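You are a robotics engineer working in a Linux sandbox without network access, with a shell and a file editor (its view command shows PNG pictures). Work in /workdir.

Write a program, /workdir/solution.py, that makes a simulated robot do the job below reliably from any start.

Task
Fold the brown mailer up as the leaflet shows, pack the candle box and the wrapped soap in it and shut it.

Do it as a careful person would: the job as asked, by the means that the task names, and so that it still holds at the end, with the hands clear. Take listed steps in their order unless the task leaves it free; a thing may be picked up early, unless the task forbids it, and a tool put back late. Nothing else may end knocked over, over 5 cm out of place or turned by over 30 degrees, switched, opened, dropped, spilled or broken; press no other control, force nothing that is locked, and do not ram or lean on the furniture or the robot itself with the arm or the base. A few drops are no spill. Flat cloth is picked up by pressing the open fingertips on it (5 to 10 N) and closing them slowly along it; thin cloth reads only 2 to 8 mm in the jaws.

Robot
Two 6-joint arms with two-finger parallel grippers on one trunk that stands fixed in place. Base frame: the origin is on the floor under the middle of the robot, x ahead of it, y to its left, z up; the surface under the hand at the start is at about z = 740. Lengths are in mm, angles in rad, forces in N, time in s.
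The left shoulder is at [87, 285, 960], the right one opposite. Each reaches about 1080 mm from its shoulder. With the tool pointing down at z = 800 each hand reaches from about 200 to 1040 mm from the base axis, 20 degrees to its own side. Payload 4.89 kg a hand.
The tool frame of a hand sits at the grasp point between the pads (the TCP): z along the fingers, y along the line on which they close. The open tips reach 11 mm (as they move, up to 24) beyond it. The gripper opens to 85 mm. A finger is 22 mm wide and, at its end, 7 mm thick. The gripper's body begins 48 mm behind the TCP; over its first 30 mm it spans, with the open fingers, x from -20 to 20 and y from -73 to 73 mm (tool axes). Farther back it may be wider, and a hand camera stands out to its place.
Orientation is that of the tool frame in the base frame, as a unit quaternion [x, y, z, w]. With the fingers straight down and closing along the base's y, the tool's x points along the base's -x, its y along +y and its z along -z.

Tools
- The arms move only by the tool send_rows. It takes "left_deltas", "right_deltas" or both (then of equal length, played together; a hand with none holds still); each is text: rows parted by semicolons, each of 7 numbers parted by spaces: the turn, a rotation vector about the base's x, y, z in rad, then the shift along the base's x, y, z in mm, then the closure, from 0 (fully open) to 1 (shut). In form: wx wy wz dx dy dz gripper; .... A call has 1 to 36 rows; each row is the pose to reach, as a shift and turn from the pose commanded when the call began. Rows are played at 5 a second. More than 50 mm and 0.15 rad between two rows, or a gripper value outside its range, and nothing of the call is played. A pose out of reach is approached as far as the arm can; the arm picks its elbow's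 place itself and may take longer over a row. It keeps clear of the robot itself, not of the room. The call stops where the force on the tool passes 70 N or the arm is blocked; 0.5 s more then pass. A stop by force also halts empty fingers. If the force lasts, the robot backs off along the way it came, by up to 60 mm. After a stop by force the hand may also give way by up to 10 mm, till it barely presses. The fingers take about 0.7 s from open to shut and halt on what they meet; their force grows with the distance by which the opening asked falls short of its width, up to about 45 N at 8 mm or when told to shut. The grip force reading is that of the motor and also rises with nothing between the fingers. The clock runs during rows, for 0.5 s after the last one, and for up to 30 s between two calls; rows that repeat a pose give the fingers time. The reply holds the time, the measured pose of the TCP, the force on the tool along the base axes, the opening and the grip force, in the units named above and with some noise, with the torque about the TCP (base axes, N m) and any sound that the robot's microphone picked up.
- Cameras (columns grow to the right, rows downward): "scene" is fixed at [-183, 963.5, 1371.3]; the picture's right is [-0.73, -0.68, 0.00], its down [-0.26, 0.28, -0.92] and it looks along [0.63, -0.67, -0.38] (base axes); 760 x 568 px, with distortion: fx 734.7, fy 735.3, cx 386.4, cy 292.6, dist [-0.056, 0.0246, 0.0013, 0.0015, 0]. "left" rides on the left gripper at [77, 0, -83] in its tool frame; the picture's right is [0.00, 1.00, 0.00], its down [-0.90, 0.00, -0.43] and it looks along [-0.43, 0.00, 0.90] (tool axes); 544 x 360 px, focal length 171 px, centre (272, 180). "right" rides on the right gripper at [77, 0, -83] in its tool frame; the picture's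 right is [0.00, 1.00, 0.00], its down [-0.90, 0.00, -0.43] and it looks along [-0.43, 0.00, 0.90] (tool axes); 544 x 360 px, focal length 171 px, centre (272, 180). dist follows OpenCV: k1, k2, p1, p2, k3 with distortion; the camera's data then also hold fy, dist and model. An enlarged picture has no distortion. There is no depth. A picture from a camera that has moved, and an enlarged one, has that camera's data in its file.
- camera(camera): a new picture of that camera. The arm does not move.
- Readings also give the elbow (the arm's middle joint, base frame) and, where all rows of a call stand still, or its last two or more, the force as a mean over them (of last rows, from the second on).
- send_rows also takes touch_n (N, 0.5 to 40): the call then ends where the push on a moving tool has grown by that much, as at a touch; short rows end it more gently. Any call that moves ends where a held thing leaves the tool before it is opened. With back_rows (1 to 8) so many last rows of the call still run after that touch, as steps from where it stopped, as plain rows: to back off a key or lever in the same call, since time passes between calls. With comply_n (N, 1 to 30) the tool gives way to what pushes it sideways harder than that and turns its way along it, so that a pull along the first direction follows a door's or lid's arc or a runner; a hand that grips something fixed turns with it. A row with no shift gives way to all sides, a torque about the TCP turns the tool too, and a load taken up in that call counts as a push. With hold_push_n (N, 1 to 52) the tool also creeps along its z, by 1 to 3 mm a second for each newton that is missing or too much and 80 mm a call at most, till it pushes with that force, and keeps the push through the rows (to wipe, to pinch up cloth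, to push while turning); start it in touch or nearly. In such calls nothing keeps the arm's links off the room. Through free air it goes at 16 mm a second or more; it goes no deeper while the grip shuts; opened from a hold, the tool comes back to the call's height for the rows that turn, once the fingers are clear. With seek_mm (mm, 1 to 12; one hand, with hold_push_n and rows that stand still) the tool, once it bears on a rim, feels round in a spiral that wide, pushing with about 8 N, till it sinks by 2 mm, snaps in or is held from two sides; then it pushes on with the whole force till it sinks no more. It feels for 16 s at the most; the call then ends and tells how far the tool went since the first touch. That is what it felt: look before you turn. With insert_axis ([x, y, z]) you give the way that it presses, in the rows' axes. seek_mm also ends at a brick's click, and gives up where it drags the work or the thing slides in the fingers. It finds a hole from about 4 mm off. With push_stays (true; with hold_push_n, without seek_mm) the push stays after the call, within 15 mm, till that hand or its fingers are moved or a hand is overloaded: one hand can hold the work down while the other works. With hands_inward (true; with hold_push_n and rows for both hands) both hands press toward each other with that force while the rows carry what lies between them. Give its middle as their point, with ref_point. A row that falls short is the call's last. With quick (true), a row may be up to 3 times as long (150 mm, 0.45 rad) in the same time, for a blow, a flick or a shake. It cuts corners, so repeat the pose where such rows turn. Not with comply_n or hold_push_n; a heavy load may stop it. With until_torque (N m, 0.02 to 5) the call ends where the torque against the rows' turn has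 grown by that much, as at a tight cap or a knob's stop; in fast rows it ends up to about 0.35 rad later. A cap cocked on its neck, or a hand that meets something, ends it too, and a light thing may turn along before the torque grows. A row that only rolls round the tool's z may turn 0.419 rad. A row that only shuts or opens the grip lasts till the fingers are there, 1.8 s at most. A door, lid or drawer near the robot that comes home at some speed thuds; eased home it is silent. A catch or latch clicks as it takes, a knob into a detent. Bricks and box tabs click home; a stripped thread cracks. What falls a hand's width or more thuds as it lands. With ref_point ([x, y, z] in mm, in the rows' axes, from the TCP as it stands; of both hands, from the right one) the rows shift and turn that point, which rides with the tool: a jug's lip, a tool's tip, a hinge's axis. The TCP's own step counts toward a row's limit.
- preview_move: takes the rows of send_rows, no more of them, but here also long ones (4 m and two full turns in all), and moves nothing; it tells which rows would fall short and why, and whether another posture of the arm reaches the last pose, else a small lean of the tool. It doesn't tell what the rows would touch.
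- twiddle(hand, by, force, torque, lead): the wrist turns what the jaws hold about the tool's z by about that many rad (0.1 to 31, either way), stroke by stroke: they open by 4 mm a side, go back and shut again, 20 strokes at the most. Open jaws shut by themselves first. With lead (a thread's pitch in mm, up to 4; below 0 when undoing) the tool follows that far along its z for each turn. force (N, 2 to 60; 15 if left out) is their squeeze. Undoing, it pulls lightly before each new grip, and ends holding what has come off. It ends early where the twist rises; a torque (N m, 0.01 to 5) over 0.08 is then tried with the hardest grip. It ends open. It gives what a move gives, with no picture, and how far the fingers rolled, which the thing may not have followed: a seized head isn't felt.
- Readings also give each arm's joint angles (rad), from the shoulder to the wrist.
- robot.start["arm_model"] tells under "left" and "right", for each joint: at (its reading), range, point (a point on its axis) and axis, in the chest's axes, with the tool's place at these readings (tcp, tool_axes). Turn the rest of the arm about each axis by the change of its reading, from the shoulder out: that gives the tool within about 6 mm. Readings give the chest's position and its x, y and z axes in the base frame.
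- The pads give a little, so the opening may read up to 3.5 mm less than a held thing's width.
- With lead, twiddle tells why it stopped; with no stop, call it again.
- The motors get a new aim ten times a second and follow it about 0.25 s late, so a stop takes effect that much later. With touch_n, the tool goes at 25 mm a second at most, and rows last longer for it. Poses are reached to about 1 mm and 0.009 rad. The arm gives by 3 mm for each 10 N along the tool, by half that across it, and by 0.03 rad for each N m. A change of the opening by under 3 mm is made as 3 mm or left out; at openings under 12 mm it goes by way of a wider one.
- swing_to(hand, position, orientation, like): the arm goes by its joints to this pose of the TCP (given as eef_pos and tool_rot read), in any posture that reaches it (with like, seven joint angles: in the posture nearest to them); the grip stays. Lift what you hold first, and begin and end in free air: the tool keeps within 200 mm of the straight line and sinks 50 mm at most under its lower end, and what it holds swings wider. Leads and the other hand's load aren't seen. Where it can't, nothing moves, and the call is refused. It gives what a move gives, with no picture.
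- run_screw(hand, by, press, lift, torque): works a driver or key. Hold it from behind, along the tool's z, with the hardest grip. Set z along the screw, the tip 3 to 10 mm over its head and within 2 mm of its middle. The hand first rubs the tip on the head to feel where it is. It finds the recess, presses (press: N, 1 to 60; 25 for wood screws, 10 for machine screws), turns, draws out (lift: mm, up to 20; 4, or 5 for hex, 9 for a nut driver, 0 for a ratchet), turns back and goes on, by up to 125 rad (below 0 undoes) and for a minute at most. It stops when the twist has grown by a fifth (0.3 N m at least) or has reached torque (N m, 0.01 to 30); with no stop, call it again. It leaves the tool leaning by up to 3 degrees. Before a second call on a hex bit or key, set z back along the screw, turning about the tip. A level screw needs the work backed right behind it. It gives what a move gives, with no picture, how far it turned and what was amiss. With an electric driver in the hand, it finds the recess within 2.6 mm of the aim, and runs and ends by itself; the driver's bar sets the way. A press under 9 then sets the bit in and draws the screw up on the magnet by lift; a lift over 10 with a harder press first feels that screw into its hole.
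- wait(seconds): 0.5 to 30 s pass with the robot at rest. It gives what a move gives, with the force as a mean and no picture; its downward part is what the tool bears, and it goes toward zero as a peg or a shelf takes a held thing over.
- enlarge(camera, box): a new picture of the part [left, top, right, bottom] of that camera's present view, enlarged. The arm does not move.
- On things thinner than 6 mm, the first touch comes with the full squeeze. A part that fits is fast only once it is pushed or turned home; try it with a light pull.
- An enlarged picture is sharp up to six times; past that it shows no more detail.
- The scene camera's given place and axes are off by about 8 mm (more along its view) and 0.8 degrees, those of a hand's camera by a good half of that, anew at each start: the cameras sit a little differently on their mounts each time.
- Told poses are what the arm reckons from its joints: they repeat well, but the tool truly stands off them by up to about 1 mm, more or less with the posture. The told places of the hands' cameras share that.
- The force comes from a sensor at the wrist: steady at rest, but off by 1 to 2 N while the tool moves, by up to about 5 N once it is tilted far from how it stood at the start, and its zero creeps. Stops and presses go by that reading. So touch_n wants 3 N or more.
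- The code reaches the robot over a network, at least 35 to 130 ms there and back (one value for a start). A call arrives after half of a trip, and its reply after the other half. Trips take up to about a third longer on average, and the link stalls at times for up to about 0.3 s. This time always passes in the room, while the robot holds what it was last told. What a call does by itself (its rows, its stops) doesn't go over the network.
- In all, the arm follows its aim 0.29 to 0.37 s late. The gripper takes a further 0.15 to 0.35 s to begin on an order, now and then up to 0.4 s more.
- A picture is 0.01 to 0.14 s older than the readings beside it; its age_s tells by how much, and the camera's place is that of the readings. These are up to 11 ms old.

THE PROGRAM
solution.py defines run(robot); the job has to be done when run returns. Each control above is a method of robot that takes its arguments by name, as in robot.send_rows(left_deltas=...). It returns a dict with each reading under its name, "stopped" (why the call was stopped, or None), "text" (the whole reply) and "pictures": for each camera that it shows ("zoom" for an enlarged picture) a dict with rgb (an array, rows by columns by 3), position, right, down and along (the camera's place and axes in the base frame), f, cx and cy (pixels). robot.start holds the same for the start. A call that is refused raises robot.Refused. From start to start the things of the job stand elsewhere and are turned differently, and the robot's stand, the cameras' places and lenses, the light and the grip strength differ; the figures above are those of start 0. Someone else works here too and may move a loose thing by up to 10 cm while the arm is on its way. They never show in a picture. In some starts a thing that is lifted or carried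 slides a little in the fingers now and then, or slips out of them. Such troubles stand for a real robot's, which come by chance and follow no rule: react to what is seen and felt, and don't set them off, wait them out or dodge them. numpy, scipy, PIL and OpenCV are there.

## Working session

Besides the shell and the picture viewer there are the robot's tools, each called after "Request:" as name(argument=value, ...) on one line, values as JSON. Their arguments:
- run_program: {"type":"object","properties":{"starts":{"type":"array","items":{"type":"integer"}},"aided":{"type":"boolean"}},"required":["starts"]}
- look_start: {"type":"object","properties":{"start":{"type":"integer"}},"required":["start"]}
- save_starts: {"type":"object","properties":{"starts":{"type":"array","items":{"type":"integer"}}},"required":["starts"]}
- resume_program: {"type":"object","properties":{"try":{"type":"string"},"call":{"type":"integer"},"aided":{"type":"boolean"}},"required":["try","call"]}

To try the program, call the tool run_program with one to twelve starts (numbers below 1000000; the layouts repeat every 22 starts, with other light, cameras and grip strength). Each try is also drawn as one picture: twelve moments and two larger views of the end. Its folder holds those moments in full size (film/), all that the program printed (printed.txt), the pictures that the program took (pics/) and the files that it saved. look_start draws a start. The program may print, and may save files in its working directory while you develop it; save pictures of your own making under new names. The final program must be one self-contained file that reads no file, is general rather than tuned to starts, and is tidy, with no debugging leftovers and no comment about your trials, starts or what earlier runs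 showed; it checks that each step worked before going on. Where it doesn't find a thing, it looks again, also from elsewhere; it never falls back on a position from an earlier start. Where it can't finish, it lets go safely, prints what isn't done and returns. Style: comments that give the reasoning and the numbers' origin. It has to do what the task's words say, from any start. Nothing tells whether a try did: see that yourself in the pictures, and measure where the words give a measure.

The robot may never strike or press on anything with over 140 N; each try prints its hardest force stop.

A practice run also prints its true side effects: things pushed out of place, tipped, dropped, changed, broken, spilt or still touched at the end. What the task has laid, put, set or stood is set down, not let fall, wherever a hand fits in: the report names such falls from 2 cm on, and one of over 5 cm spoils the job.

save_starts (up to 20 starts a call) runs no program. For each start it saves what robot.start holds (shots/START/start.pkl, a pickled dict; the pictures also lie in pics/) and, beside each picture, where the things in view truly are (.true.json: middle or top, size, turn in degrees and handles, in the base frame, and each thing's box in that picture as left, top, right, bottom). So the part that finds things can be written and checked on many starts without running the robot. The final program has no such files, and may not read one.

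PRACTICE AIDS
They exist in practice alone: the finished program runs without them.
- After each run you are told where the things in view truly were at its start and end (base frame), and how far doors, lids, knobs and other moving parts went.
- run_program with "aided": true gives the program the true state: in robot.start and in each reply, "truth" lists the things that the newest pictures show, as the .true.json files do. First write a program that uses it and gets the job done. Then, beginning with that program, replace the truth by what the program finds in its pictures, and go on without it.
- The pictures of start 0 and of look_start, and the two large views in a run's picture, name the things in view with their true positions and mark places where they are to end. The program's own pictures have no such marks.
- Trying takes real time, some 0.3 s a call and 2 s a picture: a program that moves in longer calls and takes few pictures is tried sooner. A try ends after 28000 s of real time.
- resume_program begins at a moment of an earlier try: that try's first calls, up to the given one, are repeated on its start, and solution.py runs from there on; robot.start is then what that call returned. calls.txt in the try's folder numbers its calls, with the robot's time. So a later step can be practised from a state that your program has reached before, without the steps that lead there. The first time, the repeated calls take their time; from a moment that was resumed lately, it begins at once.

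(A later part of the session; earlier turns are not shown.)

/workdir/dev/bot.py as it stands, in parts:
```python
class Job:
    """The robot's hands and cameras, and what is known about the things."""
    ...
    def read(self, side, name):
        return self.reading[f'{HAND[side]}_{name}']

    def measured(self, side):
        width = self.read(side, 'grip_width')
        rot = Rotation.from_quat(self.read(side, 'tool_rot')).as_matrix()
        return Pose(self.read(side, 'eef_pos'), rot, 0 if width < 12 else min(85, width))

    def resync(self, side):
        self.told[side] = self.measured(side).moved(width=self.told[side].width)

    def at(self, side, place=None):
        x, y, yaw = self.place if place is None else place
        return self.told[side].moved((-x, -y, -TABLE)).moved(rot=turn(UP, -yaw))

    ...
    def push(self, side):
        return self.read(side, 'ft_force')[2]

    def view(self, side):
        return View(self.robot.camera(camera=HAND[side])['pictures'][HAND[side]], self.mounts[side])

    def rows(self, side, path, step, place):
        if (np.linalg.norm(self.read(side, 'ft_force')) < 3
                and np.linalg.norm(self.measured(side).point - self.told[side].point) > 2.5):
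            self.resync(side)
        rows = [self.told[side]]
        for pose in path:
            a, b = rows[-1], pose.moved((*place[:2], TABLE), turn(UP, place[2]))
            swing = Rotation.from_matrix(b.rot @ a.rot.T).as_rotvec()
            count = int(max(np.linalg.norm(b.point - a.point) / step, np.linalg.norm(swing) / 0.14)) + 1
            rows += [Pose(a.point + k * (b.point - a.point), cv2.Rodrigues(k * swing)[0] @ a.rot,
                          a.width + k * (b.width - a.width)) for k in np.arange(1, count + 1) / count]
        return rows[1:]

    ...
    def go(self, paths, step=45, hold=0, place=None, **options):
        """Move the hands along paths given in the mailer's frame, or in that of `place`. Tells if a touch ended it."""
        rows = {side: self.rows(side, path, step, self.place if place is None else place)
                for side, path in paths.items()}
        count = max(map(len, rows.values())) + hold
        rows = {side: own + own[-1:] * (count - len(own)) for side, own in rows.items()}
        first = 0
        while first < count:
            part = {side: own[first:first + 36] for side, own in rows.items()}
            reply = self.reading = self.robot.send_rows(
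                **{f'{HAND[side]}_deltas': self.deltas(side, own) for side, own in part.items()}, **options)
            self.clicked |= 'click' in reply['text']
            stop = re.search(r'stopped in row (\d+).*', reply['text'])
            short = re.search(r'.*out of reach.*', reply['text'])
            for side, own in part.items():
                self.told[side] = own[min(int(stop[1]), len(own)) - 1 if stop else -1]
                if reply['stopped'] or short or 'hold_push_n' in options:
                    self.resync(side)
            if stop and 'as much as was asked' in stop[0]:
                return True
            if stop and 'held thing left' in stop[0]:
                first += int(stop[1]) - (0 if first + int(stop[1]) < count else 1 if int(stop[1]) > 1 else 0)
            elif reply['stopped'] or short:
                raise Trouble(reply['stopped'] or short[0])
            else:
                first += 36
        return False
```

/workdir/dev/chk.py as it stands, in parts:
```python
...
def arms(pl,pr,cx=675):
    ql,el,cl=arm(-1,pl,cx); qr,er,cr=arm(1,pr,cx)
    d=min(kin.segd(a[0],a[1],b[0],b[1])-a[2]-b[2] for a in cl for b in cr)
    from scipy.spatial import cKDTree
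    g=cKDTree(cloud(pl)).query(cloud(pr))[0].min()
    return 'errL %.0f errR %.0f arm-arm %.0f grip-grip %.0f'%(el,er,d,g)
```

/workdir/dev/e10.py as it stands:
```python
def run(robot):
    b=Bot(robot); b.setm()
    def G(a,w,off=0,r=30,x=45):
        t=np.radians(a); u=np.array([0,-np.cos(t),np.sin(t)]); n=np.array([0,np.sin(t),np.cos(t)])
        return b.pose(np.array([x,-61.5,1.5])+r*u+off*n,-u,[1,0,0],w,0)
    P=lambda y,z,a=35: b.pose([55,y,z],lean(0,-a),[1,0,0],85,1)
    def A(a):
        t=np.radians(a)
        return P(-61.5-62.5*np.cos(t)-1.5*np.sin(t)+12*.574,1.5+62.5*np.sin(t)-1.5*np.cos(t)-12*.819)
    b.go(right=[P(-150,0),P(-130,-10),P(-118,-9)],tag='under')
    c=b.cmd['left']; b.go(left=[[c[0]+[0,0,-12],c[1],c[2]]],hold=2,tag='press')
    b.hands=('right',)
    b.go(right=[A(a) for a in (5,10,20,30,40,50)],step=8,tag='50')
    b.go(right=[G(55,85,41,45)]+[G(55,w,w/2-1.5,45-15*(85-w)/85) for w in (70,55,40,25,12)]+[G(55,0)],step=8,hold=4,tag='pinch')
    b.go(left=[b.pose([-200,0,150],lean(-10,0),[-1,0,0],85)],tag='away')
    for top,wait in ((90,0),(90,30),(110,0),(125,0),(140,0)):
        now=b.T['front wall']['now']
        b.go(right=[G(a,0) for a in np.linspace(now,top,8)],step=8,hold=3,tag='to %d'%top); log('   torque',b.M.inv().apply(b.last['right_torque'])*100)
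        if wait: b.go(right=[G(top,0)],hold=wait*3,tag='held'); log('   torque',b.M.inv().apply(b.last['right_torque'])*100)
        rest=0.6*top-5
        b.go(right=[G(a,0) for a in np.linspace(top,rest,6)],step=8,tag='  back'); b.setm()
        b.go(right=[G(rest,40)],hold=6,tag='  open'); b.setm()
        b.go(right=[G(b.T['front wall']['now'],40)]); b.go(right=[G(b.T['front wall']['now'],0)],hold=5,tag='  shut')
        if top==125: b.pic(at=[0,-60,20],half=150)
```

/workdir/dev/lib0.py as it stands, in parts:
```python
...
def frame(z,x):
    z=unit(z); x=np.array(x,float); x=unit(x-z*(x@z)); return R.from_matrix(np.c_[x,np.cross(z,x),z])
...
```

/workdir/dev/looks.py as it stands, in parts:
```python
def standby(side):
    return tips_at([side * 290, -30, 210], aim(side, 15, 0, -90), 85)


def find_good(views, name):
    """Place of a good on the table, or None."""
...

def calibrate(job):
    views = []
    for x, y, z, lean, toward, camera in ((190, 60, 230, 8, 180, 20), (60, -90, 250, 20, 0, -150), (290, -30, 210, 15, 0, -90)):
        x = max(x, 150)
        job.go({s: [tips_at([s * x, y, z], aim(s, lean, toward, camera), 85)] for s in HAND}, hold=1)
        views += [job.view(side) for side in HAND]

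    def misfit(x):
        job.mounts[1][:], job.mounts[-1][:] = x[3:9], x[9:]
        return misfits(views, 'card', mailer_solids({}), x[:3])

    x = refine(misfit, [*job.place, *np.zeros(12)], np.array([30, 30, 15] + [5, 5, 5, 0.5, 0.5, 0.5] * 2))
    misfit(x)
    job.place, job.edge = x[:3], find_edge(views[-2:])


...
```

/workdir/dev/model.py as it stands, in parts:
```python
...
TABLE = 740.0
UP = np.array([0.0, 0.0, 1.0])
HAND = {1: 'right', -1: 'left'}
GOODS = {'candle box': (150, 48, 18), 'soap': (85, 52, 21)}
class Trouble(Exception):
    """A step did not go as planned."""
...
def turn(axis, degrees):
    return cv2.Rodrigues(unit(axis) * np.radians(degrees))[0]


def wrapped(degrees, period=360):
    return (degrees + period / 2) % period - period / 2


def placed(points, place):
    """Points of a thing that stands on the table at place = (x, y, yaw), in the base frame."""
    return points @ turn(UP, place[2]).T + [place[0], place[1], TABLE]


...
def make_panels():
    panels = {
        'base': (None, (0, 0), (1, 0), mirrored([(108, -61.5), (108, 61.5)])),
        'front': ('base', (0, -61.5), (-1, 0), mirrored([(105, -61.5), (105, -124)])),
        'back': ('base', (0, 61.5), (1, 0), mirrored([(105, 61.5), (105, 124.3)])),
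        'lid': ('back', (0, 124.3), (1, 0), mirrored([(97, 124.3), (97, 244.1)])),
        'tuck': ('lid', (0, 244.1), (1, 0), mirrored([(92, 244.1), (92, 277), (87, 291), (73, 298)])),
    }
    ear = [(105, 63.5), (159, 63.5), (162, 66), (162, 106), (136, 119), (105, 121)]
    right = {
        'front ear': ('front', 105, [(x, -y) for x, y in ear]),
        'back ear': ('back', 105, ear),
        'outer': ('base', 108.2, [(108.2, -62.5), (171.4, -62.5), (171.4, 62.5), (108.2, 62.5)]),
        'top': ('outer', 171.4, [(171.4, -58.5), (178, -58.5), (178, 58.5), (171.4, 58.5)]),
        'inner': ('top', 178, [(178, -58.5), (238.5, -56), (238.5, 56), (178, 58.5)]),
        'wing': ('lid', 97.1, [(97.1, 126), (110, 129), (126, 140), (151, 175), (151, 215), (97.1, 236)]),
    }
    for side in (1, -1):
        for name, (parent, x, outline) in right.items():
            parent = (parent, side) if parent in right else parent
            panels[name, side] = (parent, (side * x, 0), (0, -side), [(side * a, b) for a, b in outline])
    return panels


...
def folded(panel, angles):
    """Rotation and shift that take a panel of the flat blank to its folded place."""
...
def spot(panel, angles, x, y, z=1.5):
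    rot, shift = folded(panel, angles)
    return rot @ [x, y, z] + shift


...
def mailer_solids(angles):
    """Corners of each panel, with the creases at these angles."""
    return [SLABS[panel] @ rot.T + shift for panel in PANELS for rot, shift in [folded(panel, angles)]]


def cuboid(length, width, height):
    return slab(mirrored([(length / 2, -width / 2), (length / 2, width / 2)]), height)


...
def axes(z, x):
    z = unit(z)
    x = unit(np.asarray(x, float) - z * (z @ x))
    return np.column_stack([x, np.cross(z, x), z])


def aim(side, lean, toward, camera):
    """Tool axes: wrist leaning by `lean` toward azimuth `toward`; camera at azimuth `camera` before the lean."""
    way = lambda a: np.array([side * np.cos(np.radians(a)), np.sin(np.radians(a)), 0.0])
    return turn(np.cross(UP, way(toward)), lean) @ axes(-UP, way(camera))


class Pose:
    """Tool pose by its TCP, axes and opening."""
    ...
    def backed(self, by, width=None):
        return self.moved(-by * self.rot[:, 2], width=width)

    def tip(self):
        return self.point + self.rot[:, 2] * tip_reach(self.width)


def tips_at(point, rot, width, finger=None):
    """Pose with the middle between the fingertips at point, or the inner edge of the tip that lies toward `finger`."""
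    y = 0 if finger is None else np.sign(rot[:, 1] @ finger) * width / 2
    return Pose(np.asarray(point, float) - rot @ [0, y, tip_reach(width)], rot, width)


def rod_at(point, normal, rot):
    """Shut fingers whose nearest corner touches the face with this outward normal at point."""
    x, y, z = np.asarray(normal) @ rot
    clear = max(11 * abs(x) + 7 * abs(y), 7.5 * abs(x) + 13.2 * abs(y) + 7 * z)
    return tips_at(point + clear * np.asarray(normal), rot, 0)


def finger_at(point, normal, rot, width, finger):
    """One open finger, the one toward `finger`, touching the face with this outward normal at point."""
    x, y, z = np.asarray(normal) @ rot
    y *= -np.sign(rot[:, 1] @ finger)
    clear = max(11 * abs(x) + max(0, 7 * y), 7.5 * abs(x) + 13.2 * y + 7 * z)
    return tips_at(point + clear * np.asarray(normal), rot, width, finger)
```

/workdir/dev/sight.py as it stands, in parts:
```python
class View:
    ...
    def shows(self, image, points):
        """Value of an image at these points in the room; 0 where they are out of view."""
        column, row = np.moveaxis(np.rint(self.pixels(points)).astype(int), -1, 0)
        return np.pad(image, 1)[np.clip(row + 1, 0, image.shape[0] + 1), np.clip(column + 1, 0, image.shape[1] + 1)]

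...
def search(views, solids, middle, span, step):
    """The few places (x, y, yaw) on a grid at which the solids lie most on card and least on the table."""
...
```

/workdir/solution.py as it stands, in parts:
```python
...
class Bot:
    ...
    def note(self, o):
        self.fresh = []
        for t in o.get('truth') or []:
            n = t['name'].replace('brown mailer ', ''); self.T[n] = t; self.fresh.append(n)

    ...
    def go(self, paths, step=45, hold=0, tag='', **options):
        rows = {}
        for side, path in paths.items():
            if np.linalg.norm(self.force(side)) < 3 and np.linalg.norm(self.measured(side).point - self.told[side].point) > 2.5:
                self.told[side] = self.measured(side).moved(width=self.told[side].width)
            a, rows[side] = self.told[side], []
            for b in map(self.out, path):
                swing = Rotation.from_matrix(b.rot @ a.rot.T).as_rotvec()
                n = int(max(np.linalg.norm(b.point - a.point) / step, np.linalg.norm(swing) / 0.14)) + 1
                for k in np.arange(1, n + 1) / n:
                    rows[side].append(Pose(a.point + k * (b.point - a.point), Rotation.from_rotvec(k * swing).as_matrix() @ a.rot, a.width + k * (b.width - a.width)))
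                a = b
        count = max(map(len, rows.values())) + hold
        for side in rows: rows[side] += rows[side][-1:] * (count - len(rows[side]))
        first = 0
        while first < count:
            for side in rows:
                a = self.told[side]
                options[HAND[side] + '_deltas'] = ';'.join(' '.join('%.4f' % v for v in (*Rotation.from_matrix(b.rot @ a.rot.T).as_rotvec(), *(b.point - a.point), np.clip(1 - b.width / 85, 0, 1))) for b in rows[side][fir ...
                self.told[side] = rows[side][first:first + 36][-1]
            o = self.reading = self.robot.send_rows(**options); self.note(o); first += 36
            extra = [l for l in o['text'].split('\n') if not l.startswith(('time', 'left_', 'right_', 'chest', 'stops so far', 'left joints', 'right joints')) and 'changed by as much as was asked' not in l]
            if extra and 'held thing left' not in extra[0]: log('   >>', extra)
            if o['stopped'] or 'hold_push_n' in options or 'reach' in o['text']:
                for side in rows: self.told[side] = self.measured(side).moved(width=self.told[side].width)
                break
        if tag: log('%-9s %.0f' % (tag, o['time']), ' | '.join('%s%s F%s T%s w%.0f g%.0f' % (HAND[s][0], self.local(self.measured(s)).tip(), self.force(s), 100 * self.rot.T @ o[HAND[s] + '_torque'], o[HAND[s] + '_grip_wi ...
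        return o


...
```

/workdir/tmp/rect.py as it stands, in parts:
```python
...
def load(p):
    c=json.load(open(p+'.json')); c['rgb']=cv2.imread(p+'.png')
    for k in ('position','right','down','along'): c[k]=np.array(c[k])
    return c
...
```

```bash
cd /workdir && python3 - <<'E'
s=open('dev/bot.py').read()
a=s.index('    def rows(self')
s=s[:a]+'''    def rows(self, side, path, step):
        """Poses from the commanded one through the path, within the limits of a row."""
        if (np.linalg.norm(self.read(side, 'ft_force')) < 3
                and np.linalg.norm(self.measured(side).point - self.told[side].point) > 2.5):
            self.resync(side)
        rows = [self.told[side]]
        for b in path:
            a = rows[-1]
            swing = Rotation.from_matrix(b.rot @ a.rot.T).as_rotvec()
            count = int(max(np.linalg.norm(b.point - a.point) / step, np.linalg.norm(swing) / 0.14)) + 1
            rows += [Pose(a.point + k * (b.point - a.point), cv2.Rodrigues(k * swing)[0] @ a.rot,
                          a.width + k * (b.width - a.width)) for k in np.arange(1, count + 1) / count]
        return rows[1:]

    def deltas(self, side, rows):
        a = self.told[side]
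        return ';'.join(' '.join(f'{v:.4f}' for v in (*Rotation.from_matrix(b.rot @ a.rot.T).as_rotvec(),
                                                      *(b.point - a.point), np.clip(1 - b.width / 85, 0, 1)))
                        for b in rows)

    def go(self, paths, step=45, hold=0, place=None, **options):
        """Move the hands along paths given in the mailer's frame, or in that of `place`. Tells if a touch ended it."""
        x, y, yaw = self.place if place is None else place
        paths = {side: [pose.moved((x, y, TABLE), turn(UP, yaw)) for pose in path + path[-1:] * hold]
                 for side, path in paths.items()}
        while any(paths.values()):
            rows = {side: self.rows(side, path, step) for side, path in paths.items()}
            count = max(map(len, rows.values()))
            rows = {side: own + own[-1:] * (count - len(own)) for side, own in rows.items()}
            reply = self.reading = self.robot.send_rows(
                **{f'{HAND[side]}_deltas': self.deltas(side, own[:36]) for side, own in rows.items()}, **options)
            self.clicked |= 'click' in reply['text']
            stop = re.search(r'stopped in row (\\d+).*', reply['text'])
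            short = re.search(r'.*out of reach.*', reply['text'])
            played = min(int(stop[1]) if stop else 36, count)
            for side, own in rows.items():
                self.told[side] = own[played - 1]
                if reply['stopped'] or short or 'hold_push_n' in options:
                    self.resync(side)
            if stop and 'as much as was asked' in stop[0]:
                return True
            if stop and 'held thing left' in stop[0]:
                played -= 1
            elif reply['stopped'] or short:
                raise Trouble(reply['stopped'] or short[0])
            paths = {side: own[played:] for side, own in rows.items()}
        return False
'''
open('dev/bot.py','w').write(s)
E
cat > dev/stages.py <<'E'


def grasp_frame(place):
    """The hand for a good, and the good's place with the yaw that keeps the wrist mid-range."""
    side = 1 if place[1] < 0 else -1
    easy = -90 - side * 45
    return side, np.array([place[0], place[1], easy + wrapped(place[2] - easy, 180)])


def to_shoulder(side, place):
    return np.array([60 - place[0], -side * 420 - place[1], 0])


def grasp(name, side, place, width):
    home = turn(UP, -place[2]) @ to_shoulder(side, place)
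    lean = np.clip((np.linalg.norm(home) - 895) / 4.5, 0, 18)
    return tips_at([0, 0, GOODS[name][2] - 11], turn(np.cross(UP, home), lean) @ aim(side, 0, 0, 0), width)


def holds(job, side, name):
    return abs(job.read(side, 'grip_width') - GOODS[name][1]) < 4 and job.read(side, 'gripper_force') > 6


def take(job, name):
    """Grip a good across its width; returns the hand and the grip in the good's frame."""
    for _ in range(4):
        side, place = grasp_frame(job.goods[name])
        job.go({side: [grasp(name, side, place, 85).moved(UP * 120)]}, hold=1, place=place)
        seen = find_good([job.view(side)], name)
        if seen is None:
            job.go({s: [standby(s)] for s in HAND}, hold=1, place=(*job.place[:2], -90))
            seen = find_good([job.view(s) for s in HAND], name)
            if seen is None:
                raise Trouble(f'the {name} is not to be seen')
        job.goods[name] = seen
        if np.linalg.norm(seen[:2] - place[:2]) > 30:
            continue
        job.goods[name] = place = np.array([*seen[:2], place[2] + wrapped(seen[2] - place[2], 180)])
        grip = grasp(name, side, place, GOODS[name][1] - 2)
        wide = grasp(name, side, place, 80)
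        job.go({side: [wide.moved(UP * 22)]}, step=30, place=place)
        if not job.go({side: [wide]}, step=5, place=place, touch_n=5):
            job.go({side: [grasp(name, side, place, grip.width + 6)] * 3 + [grip]}, hold=4, place=place)
            if holds(job, side, name):
                return side, grip
        job.go({side: [wide.moved(UP * 10)]}, hold=3, place=place)
    raise Trouble(f'no grip on the {name}')


def set_down(job, side, grip, place):
    job.go({side: [grip]}, step=4, hold=1, place=place, touch_n=4)
    pose = job.at(side, place).moved(width=grip.width + 8)
    job.go({side: [pose]}, hold=3, place=place)
    job.go({side: [pose.moved(UP * 100)]}, step=15, place=place)


def slides(place, edge):
    """Places through which the blank is slid to the table's edge, at most 60 degrees of turn for each touch-down."""
    twist = wrapped(-90 - place[2])
    count = int(abs(twist) / 60) + 1
    return [np.array([edge + (72 if k == count else 120), 0, place[2] + twist * k / count]) for k in range(1, count + 1)]


def between(start, end):
    moved = np.array([*end[:2], start[2]])
    return [*np.linspace(start, moved, 12), *np.linspace(moved, end, 12)]


def clear_the_way(job):
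    cell = 5
    cells = np.stack(np.meshgrid(np.arange(0, 1200, cell), np.arange(-800, 800, cell), TABLE), axis=-1)[:, :, 0]

    def covered(solids, places):
        image = np.zeros(cells.shape[:2], np.uint8)
        for place in places:
            for solid in solids:
                corners = np.rint((placed(solid, place) - cells[0, 0])[:, :2] / cell).astype(np.int32)
                cv2.fillConvexPoly(image, cv2.convexHull(corners), 1)
        return image > 0

    stops = [job.place] + slides(job.place, job.edge)
    needed = covered(mailer_solids({}), [p for a, b in zip(stops, stops[1:]) for p in between(a, b)])
    needed |= (abs(cells[..., 1]) < 330) & (cells[..., 0] < job.edge + 370)
    bare = np.any([view.shows(view.masks['table'], cells) for view in job.views], axis=0)
    for name, (length, width, height) in GOODS.items():
        side, place = grasp_frame(job.goods[name])
        if not (covered([cuboid(length + 30, width + 30, height)], [place]) & needed).any():
            continue
        room = cv2.distanceTransform((bare & ~needed).astype(np.uint8), cv2.DIST_L2, 5) * cell
        reach = np.linalg.norm(cells[..., :2] - [60, -side * 420], axis=-1)
        merit = np.minimum(room, length / 2 + 30) - 0.03 * np.linalg.norm(cells[..., :2] - place[:2], axis=-1)
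        merit[(reach > 850) | (side * cells[..., 1] > 0)] = -np.inf
        move_good(job, name, cells[np.unravel_index(merit.argmax(), merit.shape)][:2])


def move_good(job, name, target):
    side, grip = take(job, name)
    place = np.array([*target, job.goods[name][2]])
    job.go({side: [grip.moved(UP * 25)]}, step=10, place=job.goods[name])
    job.go({side: [grip.moved(UP * 25), grip.moved(UP * 10)]}, step=25, place=place)
    if not holds(job, side, name):
        raise Trouble(f'the {name} slipped out')
    set_down(job, side, grip, place)
    job.goods[name] = place


def aligned(job):
    return abs(job.place[0] - job.edge - 74) < 11 and abs(job.place[1]) < 30 and abs(wrapped(job.place[2] + 90)) < 4


def slide_blank(job):
    start, end = job.place, slides(job.place, job.edge)[0]
    across = turn(UP, -90 - (end[2] - start[2]) / 2 - start[2])
    tips = {s: press_pose(s, 95, 0, 0, 18, -25).moved((0, 10, 0), across) for s in HAND}
    job.go({s: [tips[s].moved(UP * 110)] for s in HAND})
    job.go({s: [tips[s].moved(UP * 12)] for s in HAND}, step=25)
    job.go({s: [tips[s].moved(UP * -5)] for s in HAND}, step=4, hold=2)
    if min(job.push(s) for s in HAND) < 4:
        raise Trouble('the fingers do not bear on the blank')
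    job.go({s: [tips[s].moved((x, y, -5), turn(UP, yaw)) for x, y, yaw in between(start, end)] for s in HAND},
           step=15, hold=1, place=(0, 0, 0) if False else (0, 0, 0))
    job.place = end
    job.go({s: [tips[s].moved(UP * 15)] for s in HAND}, step=7)
    job.go({s: [tips[s].moved(UP * 120)] for s in HAND})


def press_pose(side, x, y, width, lean=5, toward=-90, camera=-90):
    pose = tips_at([side * x, y, 3], aim(side, lean, toward, camera), width)
    return pose.moved(UP * 11 * abs(pose.rot[2, 0]))


def hold_down(job, side, pose, height=90):
    job.go({side: [pose.moved(UP * height), pose.moved(UP * 12), pose.moved(UP * 3)]})
    job.go({side: [pose]}, hold=9, hold_push_n=32, push_stays=True, insert_axis=[0, 0, -1])


def let_up(job, side, height=100):
    job.go({side: [job.at(side).moved(UP * 20)]}, step=8)
    job.go({side: [job.at(side).moved(UP * height)]})


def pinch_front(angle, width, radius=33, off=0):
    rot, _ = folded('front', {'front': angle})
    return tips_at(spot('front', {'front': angle}, -45, -61.5 - radius, 1.5 + off), axes(rot[:, 1], [-1, 0, 0]), width)


def fold_front(job):
    hold_down(job, 1, press_pose(1, 62, 15, 50, 30, 0, 0))
    rot = aim(-1, 35, -90, 0)
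    under = lambda y, z: tips_at([-45, y, z], rot, 85, -UP)
    lifted = lambda a: tips_at(spot('front', {'front': a}, -45, -124, 0) + 12 * rot[:, 2], rot, 85, -UP)
    job.go({-1: [under(-150, 60), under(-145, 0), under(-130, -12), under(-118, -11)]})
    job.go({-1: [lifted(a) for a in (5, 10, 20, 30, 40, 50)]}, step=8)
    job.go({-1: [pinch_front(55, w, 34 + w * 13 / 85, w / 2 - 1.5) for w in (85, 70, 55, 40, 25, 12)]
            + [pinch_front(55, 0, 34)]}, step=8, hold=4)
    let_up(job, 1)
    job.go({1: [standby(1)]})
    job.go({-1: [pinch_front(a, 0) for a in np.linspace(55, 146, 12)]}, step=8, hold=2)
    job.go({-1: [pinch_front(a, 0) for a in np.linspace(146, 80, 8)]}, step=8)
    let_go(job, -1)
    look(job, {'front': 76})


def let_go(job, side):
    pose = job.at(side)
    job.go({side: [pose.moved(width=40)]}, hold=3)
    job.go({side: [pose.backed(90, 40)]})


def grip_front(job, side):
    pose = lambda y, w: tips_at([side * 45, y, 38], aim(side, 25, 0, 0), w)
    job.go({side: [pose(-66, 60).backed(100), pose(-66, 60)]})
    job.go({side: [pose(-62, 0)]}, hold=5)
    job.go({side: [pose(-61.5, 0).moved(-2 * UP)]}, hold=1)


def under_tuck(angle, width=85):
    x = np.interp(angle, (7, 40), (68, 58))
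    off = np.interp(angle, (7, 40, 60, 90, 112), (18, 26, 21, 11, 12))
    return tips_at(spot('lid', {'back': angle}, x, 267, -off), aim(1, 52, 0, -90), width, -UP)


def on_back(angle, y=112):
    rot = aim(1, np.interp(y, (112, 267), (40, 50)), np.interp(y, (112, 190, 267), (25, 25, 5)), 180)
    point = spot('lid', {'back': angle}, np.interp(y, (112, 267), (30, 60)), y, 0)
    return rod_at(point, -folded('back', {'back': angle})[0][:, 2], rot)


def fold_back(job):
    grip_front(job, -1)
    grip = job.at(-1)
    start = under_tuck(6.8)
    job.go({-1: [grip.moved(rot=turn((0, -1, 0), 10), about=(-241, 0, 0))],
            1: [start.moved((70, 15, 100)), start.moved((55, 15, 0))]}, step=30)
    job.go({1: [start.moved((25, 0, 0)), start]}, step=15)
    job.go({-1: [grip]}, step=8)
    let_go(job, -1)
    hold_down(job, -1, press_pose(-1, 50, -18, 70, 0))
    job.go({1: [under_tuck(a) for a in np.linspace(8, 98, 12)]}, step=20, hold=1)
    job.go({1: [under_tuck(a) for a in np.linspace(98, 42, 6)]}, step=20)
    let_up(job, -1)
    hold_down(job, -1, press_pose(-1, 205, 0, 85, 25, 0, 0))
    job.go({1: [under_tuck(a) for a in np.linspace(42, 105, 8)] + [under_tuck(108, 0)]}, step=20, hold=1)
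    job.go({1: [on_back(112, 267)]}, step=20)
    job.go({1: [on_back(a, y) for a, y in np.linspace((112, 267), (122, 112), 4)]}, step=12, hold=1)
    job.go({1: [on_back(a) for a in np.linspace(122, 158, 7)]}, step=5, hold=3)
    job.go({1: [on_back(a) for a in np.linspace(158, 115, 5)]
            + [on_back(115).moved((40, 70, 10)), on_back(115).moved((190, 70, 100))]}, step=20)
    let_up(job, -1)
    job.angles.update({'lid': 0, **{('back ear', s): -25 for s in HAND}, **{('front ear', s): -8 for s in HAND}})
    look(job, {'back': 90})


def slide_in(job):
    grip_front(job, -1)
    grip = job.at(-1)
    job.place = np.array([min(job.edge + 170, 680), 0, -90])
    job.go({-1: [grip]}, step=15, hold=1)
    let_go(job, -1)
    look(job)


EAR_AIMS = {'back': ((0, 45, 25), (45, 45, 0), (90, 40, -20), (130, 30, -45), (165, 22, -70)),
            'front': ((0, 40, -30), (45, 40, -20), (90, 40, 0), (130, 30, 20), (165, 20, 50))}


def on_ear(side, wall, angle, gap=0):
    panel, way = (wall + ' ear', side), 1 if wall == 'back' else -1
    angles = {wall: np.interp(angle, (-30, 0, 90, 150), (80, 88, 86, 70)), panel: angle}
    keys = np.array(EAR_AIMS[wall])
    lean, toward = (np.interp(angle, keys[:, 0], keys[:, k]) for k in (1, 2))
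    return rod_at(spot(panel, angles, side * 147, way * 82, -gap), -folded(panel, angles)[0][:, 2], aim(side, lean, toward, -90))


def fold_ears(job, side):
    hold_down(job, -side, press_pose(-side, 45, -8, 60, 0))
    for wall in ('back', 'front'):
        start = on_ear(side, wall, -25, 10)
        job.go({side: [start.backed(30).moved(UP * 80), start.backed(30), start]})
        job.go({side: [on_ear(side, wall, a) for a in np.linspace(-25, 165, 16)]}, step=10, hold=1)
        job.go({side: [on_ear(side, wall, a) for a in np.linspace(165, 65, 7)] + [on_ear(side, wall, 65).backed(110)]}, step=20)
    let_up(job, -side)
    look(job, {('back ear', side): 87, ('front ear', side): 87})


def on_side(side, outer, top, inner, radius, lean, finger, gap=0, y=-8):
    angles = {('outer', side): outer, ('top', side): top, ('inner', side): inner}
    point, normal = spot(('inner', side), angles, side * (178 + radius), y, -gap), -folded(('inner', side), angles)[0][:, 2]
    width = 75 if finger > 0 else 65 if outer < 80 else (117 - side * point[0]) / np.cos(np.radians(lean))
    return finger_at(point, normal, aim(side, lean, 0, -90), width, [finger * side, 0, 0])


CREASE = ((55, 0, 0, 46, 35), (70, 0, 0, 35, 35), (88, 0, 0, 16, 33), (90, 20, 4, 16, 28), (90, 45, 6, 16, 18), (90, 66, 8, 16, 10))
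ROLL = ((48, 35, 0, 42, 40), (62, 55, 0, 42, 38), (75, 65, 0, 42, 35), (85, 78, 4, 40, 30), (86, 88, 10, 38, 20), (87, 90, 24, 37, 10), (88, 90, 40, 38, 3), (89, 90, 55, 42, 0), (90, 90, 70, 49, 0))


def crease_side(job, side, pivot):
    grip = job.at(-side)
    rot = aim(side, 35, 0, -90)
    lifted = lambda a: tips_at(spot(('inner', side), {('outer', side): a}, side * 238.5, -8, 0) + 12 * rot[:, 2], rot, 85, -UP)
    start = lifted(7)
    tilt = np.degrees(34 / (238 + pivot))
    job.go({-side: [grip.moved(rot=turn((0, -side, 0), tilt), about=(-side * pivot, 0, 0))],
            side: [start.moved((side * 30, 0, 100)), start.moved((side * 30, 0, 0))]}, step=30)
    job.go({side: [start]}, step=10)
    job.go({-side: [grip]}, step=6)
    job.go({side: [lifted(a) for a in np.linspace(7, 50, 7)]}, step=12)
    job.go({side: [on_side(side, *k, 1) for k in CREASE]}, step=5, hold=2)
    job.go({side: [on_side(side, *k, 1) for k in ((90, 35, 0, 16, 20), (70, 35, 0, 25, 30), (45, 35, 0, 35, 35))]
            + [on_side(side, 45, 35, 0, 35, 35, 1, 30)]}, step=10)


def on_ears(side, angle, gap=0):
    x, y, z = spot(('back ear', side), {'back': angle, ('back ear', side): 85}, side * 152, 111)
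    return tips_at([x, 0, z + gap], aim(side, 0, 0, 0), 2 * y - 7)


def press_ears(job, side):
    job.go({side: [job.at(side).moved(width=40)]}, hold=3)
    job.go({side: [job.at(side).backed(70), on_ears(side, 62, 40), on_ears(side, 62, 6)]})
    job.go({side: [on_ears(side, a, -1) for a in np.linspace(62, 91, 8)]}, step=3, hold=2)
    job.go({side: [job.at(side)]}, hold=6, hold_push_n=20, push_stays=True)


def roll_side(job, side):
    start = on_side(side, *ROLL[0], -1, 20)
    job.go({side: [start.moved((0, 0, 30)), start]})
    for part in (ROLL[:6], ROLL[6:]):
        job.go({side: [on_side(side, *k, -1) for k in part]}, step=5, hold=1)


def palm_on(side, x, height, width, lean=38):
    rot = aim(side, lean, -90, -90)
    return Pose([side * x, -17, height] - rot @ [11, 0, -50], rot, width)


def latch(job, side):
    swung = lambda height, angle: palm_on(side, 105, height, 24).moved(rot=turn((0, -side, 0), angle), about=(side * 105, -17, height))
    job.go({side: [palm_on(side, 100, 72, 33)]}, step=6)
    job.clicked = False
    job.go({side: [palm_on(side, 104.9, 71, w) for w in (13, 0)]}, step=1.5, hold=4)
    job.go({side: [swung(71, 0)]}, hold=3)
    job.go({side: [swung(64, 0)] + [swung(64, a) for a in np.linspace(2, 12, 6)]}, step=2, hold=1)
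    for force in (35, 45, 50, 55, 60, 64, 64, 64):
        try:
            job.go({side: [job.at(side).moved(-UP * 0.42 * (force - job.push(side)))]}, step=2, hold=8)
        except Trouble:
            pass
        if job.clicked:
            break
    job.go({side: [swung(72, 0)]}, step=6)
    job.go({side: [palm_on(side, 105, 72, 40).backed(80)]})


def fold_side(job, side):
    grip_front(job, -side)
    crease_side(job, side, 241 if side == 1 else 110)
    if side == 1:
        press_ears(job, -side)
    roll_side(job, side)
    latch(job, side)
    if side == 1:
        let_up(job, -side)
    else:
        let_go(job, -side)
    job.angles.update({'front': 89.5, 'back': 89.5, ('front ear', side): 89.5, ('back ear', side): 89.5})
    look(job, {('outer', side): 89.6, ('top', side): 93.7, ('inner', side): 85.7})


def pack(job, name):
    floor, y = {'candle box': (3, -4), 'soap': (21, -6)}[name]
    side, grip = take(job, name)
    job.go({side: [grip.moved(UP * 90)]}, step=20, place=job.goods[name])
    inside = grip.moved((0, y, floor + 3))
    above = grip.moved((0, y, 90))
    job.go({side: [above.moved((side * 190, -10, 0)), above]}, step=25)
    job.go({side: [inside.moved(UP * 15)]}, step=10)
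    set_down(job, side, inside, job.place)
    job.view(side)
    job.go({side: [job.at(side).moved((side * 190, -10, 20))]})
    look(job)


def hold_rim(job, side):
    pose = tips_at([side * 113, -18, 64], aim(side, 30, 0, 0), 60)
    job.go({side: [pose.backed(70), pose.backed(5)]})
    job.go({side: [pose]}, hold=9, hold_push_n=32, push_stays=True, insert_axis=[0, 0, -1])


def leave_rim(job, side):
    job.go({side: [job.at(side).moved(UP * 20)]}, step=8)
    job.go({side: [job.at(side).backed(70)]})


WING_AIMS = ((0, 40, 40), (45, 45, 20), (90, 48, -10), (130, 42, -45), (165, 32, -75))


def on_wing(side, angle, gap=0):
    angles = {'back': 90, 'lid': np.interp(angle, (0, 20, 90, 165), (0, 8, 0, -9)), ('wing', side): angle}
    keys = np.array(WING_AIMS)
    lean, toward = (np.interp(angle, keys[:, 0], keys[:, k]) for k in (1, 2))
    return rod_at(spot(('wing', side), angles, side * 137, 180, -gap), -folded(('wing', side), angles)[0][:, 2], aim(side, lean, toward, -90))


def fold_wing(job, side):
    hold_rim(job, -side)
    start = on_wing(side, -5, 12)
    job.go({side: [start.moved((side * 70, 20, 70)), start.moved((side * 10, 15, 10)), start]})
    job.go({side: [on_wing(side, a) for a in np.linspace(-5, 168, 15)]}, step=10, hold=2)
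    job.go({side: [on_wing(side, a) for a in np.linspace(165, 65, 7)] + [on_wing(side, 65).backed(80)]}, step=20)
    leave_rim(job, -side)
    look(job, {('wing', side): 90})


def pinch_tuck(lid, tuck, width=0):
    angles = {'back': 90, 'lid': lid, 'tuck': tuck}
    rot, _ = folded('tuck', angles)
    return tips_at(spot('tuck', angles, 20, 244.1 + 17), axes(-rot[:, 1], [1, 0, 0]), width)


def crease_tuck(job):
    hold_rim(job, -1)
    start = pinch_tuck(0, 0, 50)
    job.go({1: [start.backed(55).moved((120, -20, 0)), start.backed(55), start]})
    job.go({1: [pinch_tuck(0, 0)]}, hold=5)
    keys = ((0, 0), (-14, 30), (-14, 94), (56, 10), (28, 40))
    for a, b in zip(keys, keys[1:]):
        job.go({1: [pinch_tuck(*k) for k in np.linspace(a, b, 9)]}, hold=1)
    job.go({1: [pinch_tuck(*keys[-1], 40)]}, hold=3)
    job.go({1: [pinch_tuck(*keys[-1], 40).backed(60), pinch_tuck(*keys[-1], 40).backed(60).moved((150, 0, 0))]})
    leave_rim(job, -1)
    look(job, {'lid': 27, 'tuck': 40})


def astride(lid, tuck, radius, width=54):
    angles = {'back': 90, 'lid': lid, 'tuck': tuck}
    rot, shift = folded('lid', angles)
    point = spot('tuck', angles, 15, 244.1 + radius, 0)
    slope = np.arcsin((point - shift) @ rot[:, 2] / width)
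    chord = np.cos(slope) * rot[:, 1] + np.sin(slope) * rot[:, 2]
    return tips_at(point, axes(np.cross([1, 0, 0], chord), [1, 0, 0]), width, chord)


SHUT = (((28, 44, 40), (30, 60, 40), (31, 75, 39)), ((32, 90, 37), (34, 108, 35), (37, 124, 33)), ((45, 124, 33), (55, 124, 32)), ((62, 122, 32), (67, 117, 32), (72, 110, 32), (77, 103, 30)))


def shut(job):
    hold_rim(job, -1)
    start = astride(*SHUT[0][0])
    job.go({1: [start.moved((120, -20, 70)), start.moved(UP * 50), start.moved(UP * 15)]})
    for part in SHUT:
        job.go({1: [astride(*k) for k in part]}, step=6, hold=1)
    job.go({1: [job.at(1).moved((0, -8, 10)), job.at(1).moved((0, -8, 60))]}, step=10)
    down = lambda z: tips_at([15, -42, z], aim(1, 0, 0, 0), 0)
    job.go({1: [down(150)]}, hold=2)
    job.go({1: [down(100), down(72)]}, step=8)
    job.go({1: [down(64)]}, step=2, hold=3)
    job.go({1: [down(130)]}, step=20)
    leave_rim(job, -1)
    look(job, {'lid': 90, 'tuck': 90})


def align(job):
    for _ in range(6):
        if aligned(job):
            return
        slide_blank(job)
        look(job)


STEPS = [(survey,), (clear_the_way,), (align,), (calibrate,), (align,), (fold_front,), (fold_back,), (slide_in,), (fold_ears, 1), (fold_ears, -1),
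         (fold_side, 1), (fold_side, -1), (pack, 'candle box'), (pack, 'soap'), (fold_wing, -1), (fold_wing, 1), (crease_tuck,), (shut,)]
E
cat > dev/hooks.py <<'E'


import sys, os, pickle, json, time
np.set_printoptions(precision=0, suppress=True, linewidth=220)
LOG = open('log.txt', 'w')
def log(*a): print(*a, file=LOG, flush=True)
NAMES = {'front wall': 'front', 'back wall': 'back', 'lid': 'lid', 'tuck flap': 'tuck'}
for _s, _h in HAND.items():
    for _a, _b in (('front ear',) * 2, ('back ear',) * 2, ('outer wall', 'outer'), ('wall top', 'top'), ('inner wall', 'inner'), ('lid wing', 'wing')): NAMES[f'{_h} {_a}'] = (_b, _s)
def ab(n): return n[0].upper() if isinstance(n, str) else 'RL'[n[1] < 0] + ''.join(w[0] for w in n[0].split()).lower()


class Spy:
    def __init__(self, robot):
        self.r, self.start, self.n, self.T, self.A, self.fresh, self.pics = robot, robot.start, 0, {}, {}, {}, []
        self.note(robot.start)
    def note(self, o):
        self.fresh = {}
        for t in o.get('truth') or []:
            n = t['name'].replace('brown mailer ', '').replace('wrapped ', '')
            if n in NAMES: self.A[NAMES[n]] = self.fresh[NAMES[n]] = t['now']
            elif 'centre' in t:
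                if n in self.T and np.linalg.norm(np.subtract(t['centre'], self.T[n]['centre'])) > 12 and n != 'brown mailer': log('      *', n, self.T[n]['centre'], '->', t['centre'], t['yaw'], 'tilt', t['tilt'])
                self.T[n] = t
    def place(self, n='brown mailer'):
        t = self.T.get(n); return None if t is None else np.array([*t['centre'][:2], t['yaw']])
    def __getattr__(self, k):
        def call(**kw):
            self.n += 1; o = getattr(self.r, k)(**kw); self.note(o)
            if k == 'camera': self.pics.append(o['pictures'][kw['camera']])
            if k == 'send_rows':
                for l in o['text'].split('\n'):
                    if not l.startswith(('time', 'left_', 'right_', 'chest', 'stops so far', 'left joints', 'right joints')) and 'held thing left' not in l: log('      >>', l[:170])
            return o
        return call


_go, _view = Job.go, Job.view
def go(self, paths, *a, **k):
    f = sys._getframe(1); r = self.robot
    try: return _go(self, paths, *a, **k)
    finally:
        pl = self.place if k.get('place') is None or not np.any(k['place']) else k['place']; R = turn(UP, -pl[2])
        st = ' | '.join('%s%s F%s w%.0f g%.0f' % (HAND[s][0], R @ (self.measured(s).tip() - [pl[0], pl[1], TABLE]), R @ self.read(s, 'ft_force'), self.read(s, 'grip_width'), self.read(s, 'gripper_force')) for s in paths)
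        d = '' if r.place() is None or self.place is None else 'd%s' % np.r_[(turn(UP, -self.place[2]) @ np.r_[(r.place() - self.place)[:2], 0])[:2], wrapped(r.place()[2] - self.place[2])]
        log('  %s:%d #%d' % (f.f_code.co_name[:11], f.f_lineno - f.f_code.co_firstlineno, r.n), re.sub(r'\[ +', '[', re.sub(r'\.(?=[ \]])', '', re.sub(' +', ' ', ' '.join([st, *['(%.0f)' % self.push(s) for s in HAND if s not in paths], d])))), ' '.join('%s=%.0f' % (ab(n), v) for n, v in r.fresh.items() if abs(v) > 1.5 and abs(v - r.shown.get(n, 0)) > 1.5))
        r.shown.update({n: v for n, v in r.fresh.items() if abs(v - r.shown.get(n, 0)) > 1.5})
Job.go = go
RECORD = []
def spied(fn):
    def call(job, *a, **k):
        r = job.robot; n = len(r.pics); before = (None if job.place is None else np.array(job.place), dict(job.angles))
        try: return fn(job, *a, **k)
        finally:
            RECORD.append(dict(fn=fn.__name__, args=a, before=before, pics=r.pics[n:], mounts={s: m.copy() for s, m in job.mounts.items()}, true=r.place(), A=dict(r.A), T=dict(r.T), n=r.n))
            pickle.dump(RECORD, open('looks.pkl', 'wb'))
            e = '' if r.place() is None else 'err %.1f %.1f %.1f' % (*(job.place - r.place())[:2], wrapped(job.place[2] - r.place()[2]))
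            log('  LOOK', fn.__name__, '%.1f %.1f %.1f' % tuple(job.place), e, ' '.join('%s=%.0f' % (ab(h), v) + ('/%.0f' % r.A[h] if h in r.A else '') for h, v in getattr(job, 'seen', {}).items()), *(['edge', job.edge, *(' '.join('%.1f' % v for v in m) + ';' for m in job.mounts.values())] if fn.__name__ != 'look' else []))
    return call
look, survey, calibrate = map(spied, (look, survey, calibrate))
STEPS = [({'survey': survey, 'calibrate': calibrate}.get(s[0].__name__, s[0]), *s[1:]) for s in STEPS]


def dev_run(robot, resume=None, last=99):
    spy = Spy(robot); spy.shown = {}; job = Job(spy); first = 0; states = {}
    if resume:
        states = pickle.load(open('/workdir/runs/%s/states.pkl' % resume[0], 'rb')); first = resume[1]
        spy.n, state = states[first]; job.__dict__.update(state)
    for k in range(first, min(last + 1, len(STEPS))):
        step, *args = STEPS[k]
        states[k] = (spy.n, pickle.loads(pickle.dumps({n: v for n, v in job.__dict__.items() if n in ('mounts', 'place', 'angles', 'goods', 'edge', 'seen')}))); pickle.dump(states, open('states.pkl', 'wb'))
        log('STEP', k, step.__name__, *args, 'from call', spy.n, 't=%.0f' % job.reading['time'] if 'time' in job.reading else '')
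        try: step(job, *args)
        except Trouble as t:
            log('TROUBLE', t); return
E
cat > dev/m.py <<'E'


def run(robot):
    dev_run(robot, last=7)
E
sed -i 's/place=(0, 0, 0) if False else (0, 0, 0)/place=(0, 0, 0)/' dev/stages.py
cat > mk.sh <<'E'
cd /workdir; cat dev/model.py dev/sight.py dev/bot.py dev/looks.py dev/stages.py dev/hooks.py dev/m.py > solution.py; python3 -c "import solution" && rm -f log.txt
E
sed -i 's/    def call(job, \*a, \*\*k):/    @__import__("functools").wraps(fn)\n    def call(job, *a, **k):/' dev/hooks.py
sh mk.sh
cat > tmp/c.py <<'E'
import sys; sys.path.insert(0,'/workdir/dev')
from chk import *
exec(open('/workdir/dev/looks.py').read()); exec(open('/workdir/dev/stages.py').read())
for cx in (522,672):
  for x, y, z, lean, toward, camera in ((190, 60, 230, 8, 180, 20), (150, -90, 250, 20, 0, -150), (290, -30, 210, 15, 0, -90)):
    P={s:tips_at([s * x, y, z], aim(s, lean, toward, camera), 85) for s in HAND}; print(cx,x,arms(P[-1],P[1],cx))
  for a in (-30,0,30):
    P={s:press_pose(s, 95, 0, 0, 18, -25).moved((0, 10, 0), turn(UP,a)) for s in HAND}; print(cx,a,arms(P[-1],P[1],cx))
for x,y in ((680, 190), (740, 340), (600, 260)):
    P={s:tips_at([s * y, 0, 290], aim(s, 10, 90, -90), 85) for s in HAND}; print(arms(P[-1],P[1],x))
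E
python3 tmp/c.py
```

```text
522 190 errL 0 errR 0 arm-arm 212 grip-grip 210
522 150 errL 0 errR 0 arm-arm 292 grip-grip 190
522 290 errL 0 errR 0 arm-arm 442 grip-grip 461
522 -30 errL 0 errR 0 arm-arm 176 grip-grip 120
522 0 errL 0 errR 0 arm-arm 176 grip-grip 120
522 30 errL 0 errR 0 arm-arm 176 grip-grip 120
672 190 errL 0 errR 0 arm-arm 212 grip-grip 210
672 150 errL 0 errR 0 arm-arm 292 grip-grip 190
672 290 errL 0 errR 0 arm-arm 450 grip-grip 461
672 -30 errL 0 errR 0 arm-arm 176 grip-grip 120
672 0 errL 0 errR 0 arm-arm 176 grip-grip 120
672 30 errL 0 errR 0 arm-arm 176 grip-grip 120
errL 0 errR 0 arm-arm 296 grip-grip 232
errL 0 errR 0 arm-arm 449 grip-grip 532
errL 0 errR 0 arm-arm 436 grip-grip 372
```

```bash
cd /workdir && cat > lg.sh <<'E'
# usage: lg.sh [n last runs | run number] [grep pattern]
cd /workdir; n=${1:-1}
if [ $n -gt 20 ]; then ds=$(ls -d runs/$(printf %03d $n)_*); else ds=$(ls -d runs/* | sort -t/ -k2 -n | tail -$n); fi
for d in $ds; do echo "== $d"; grep -E "${2:-.}" $d/log.txt | cut -c1-220; tail -n 4 $d/printed.txt; done
E
```

```text
(no output)
```

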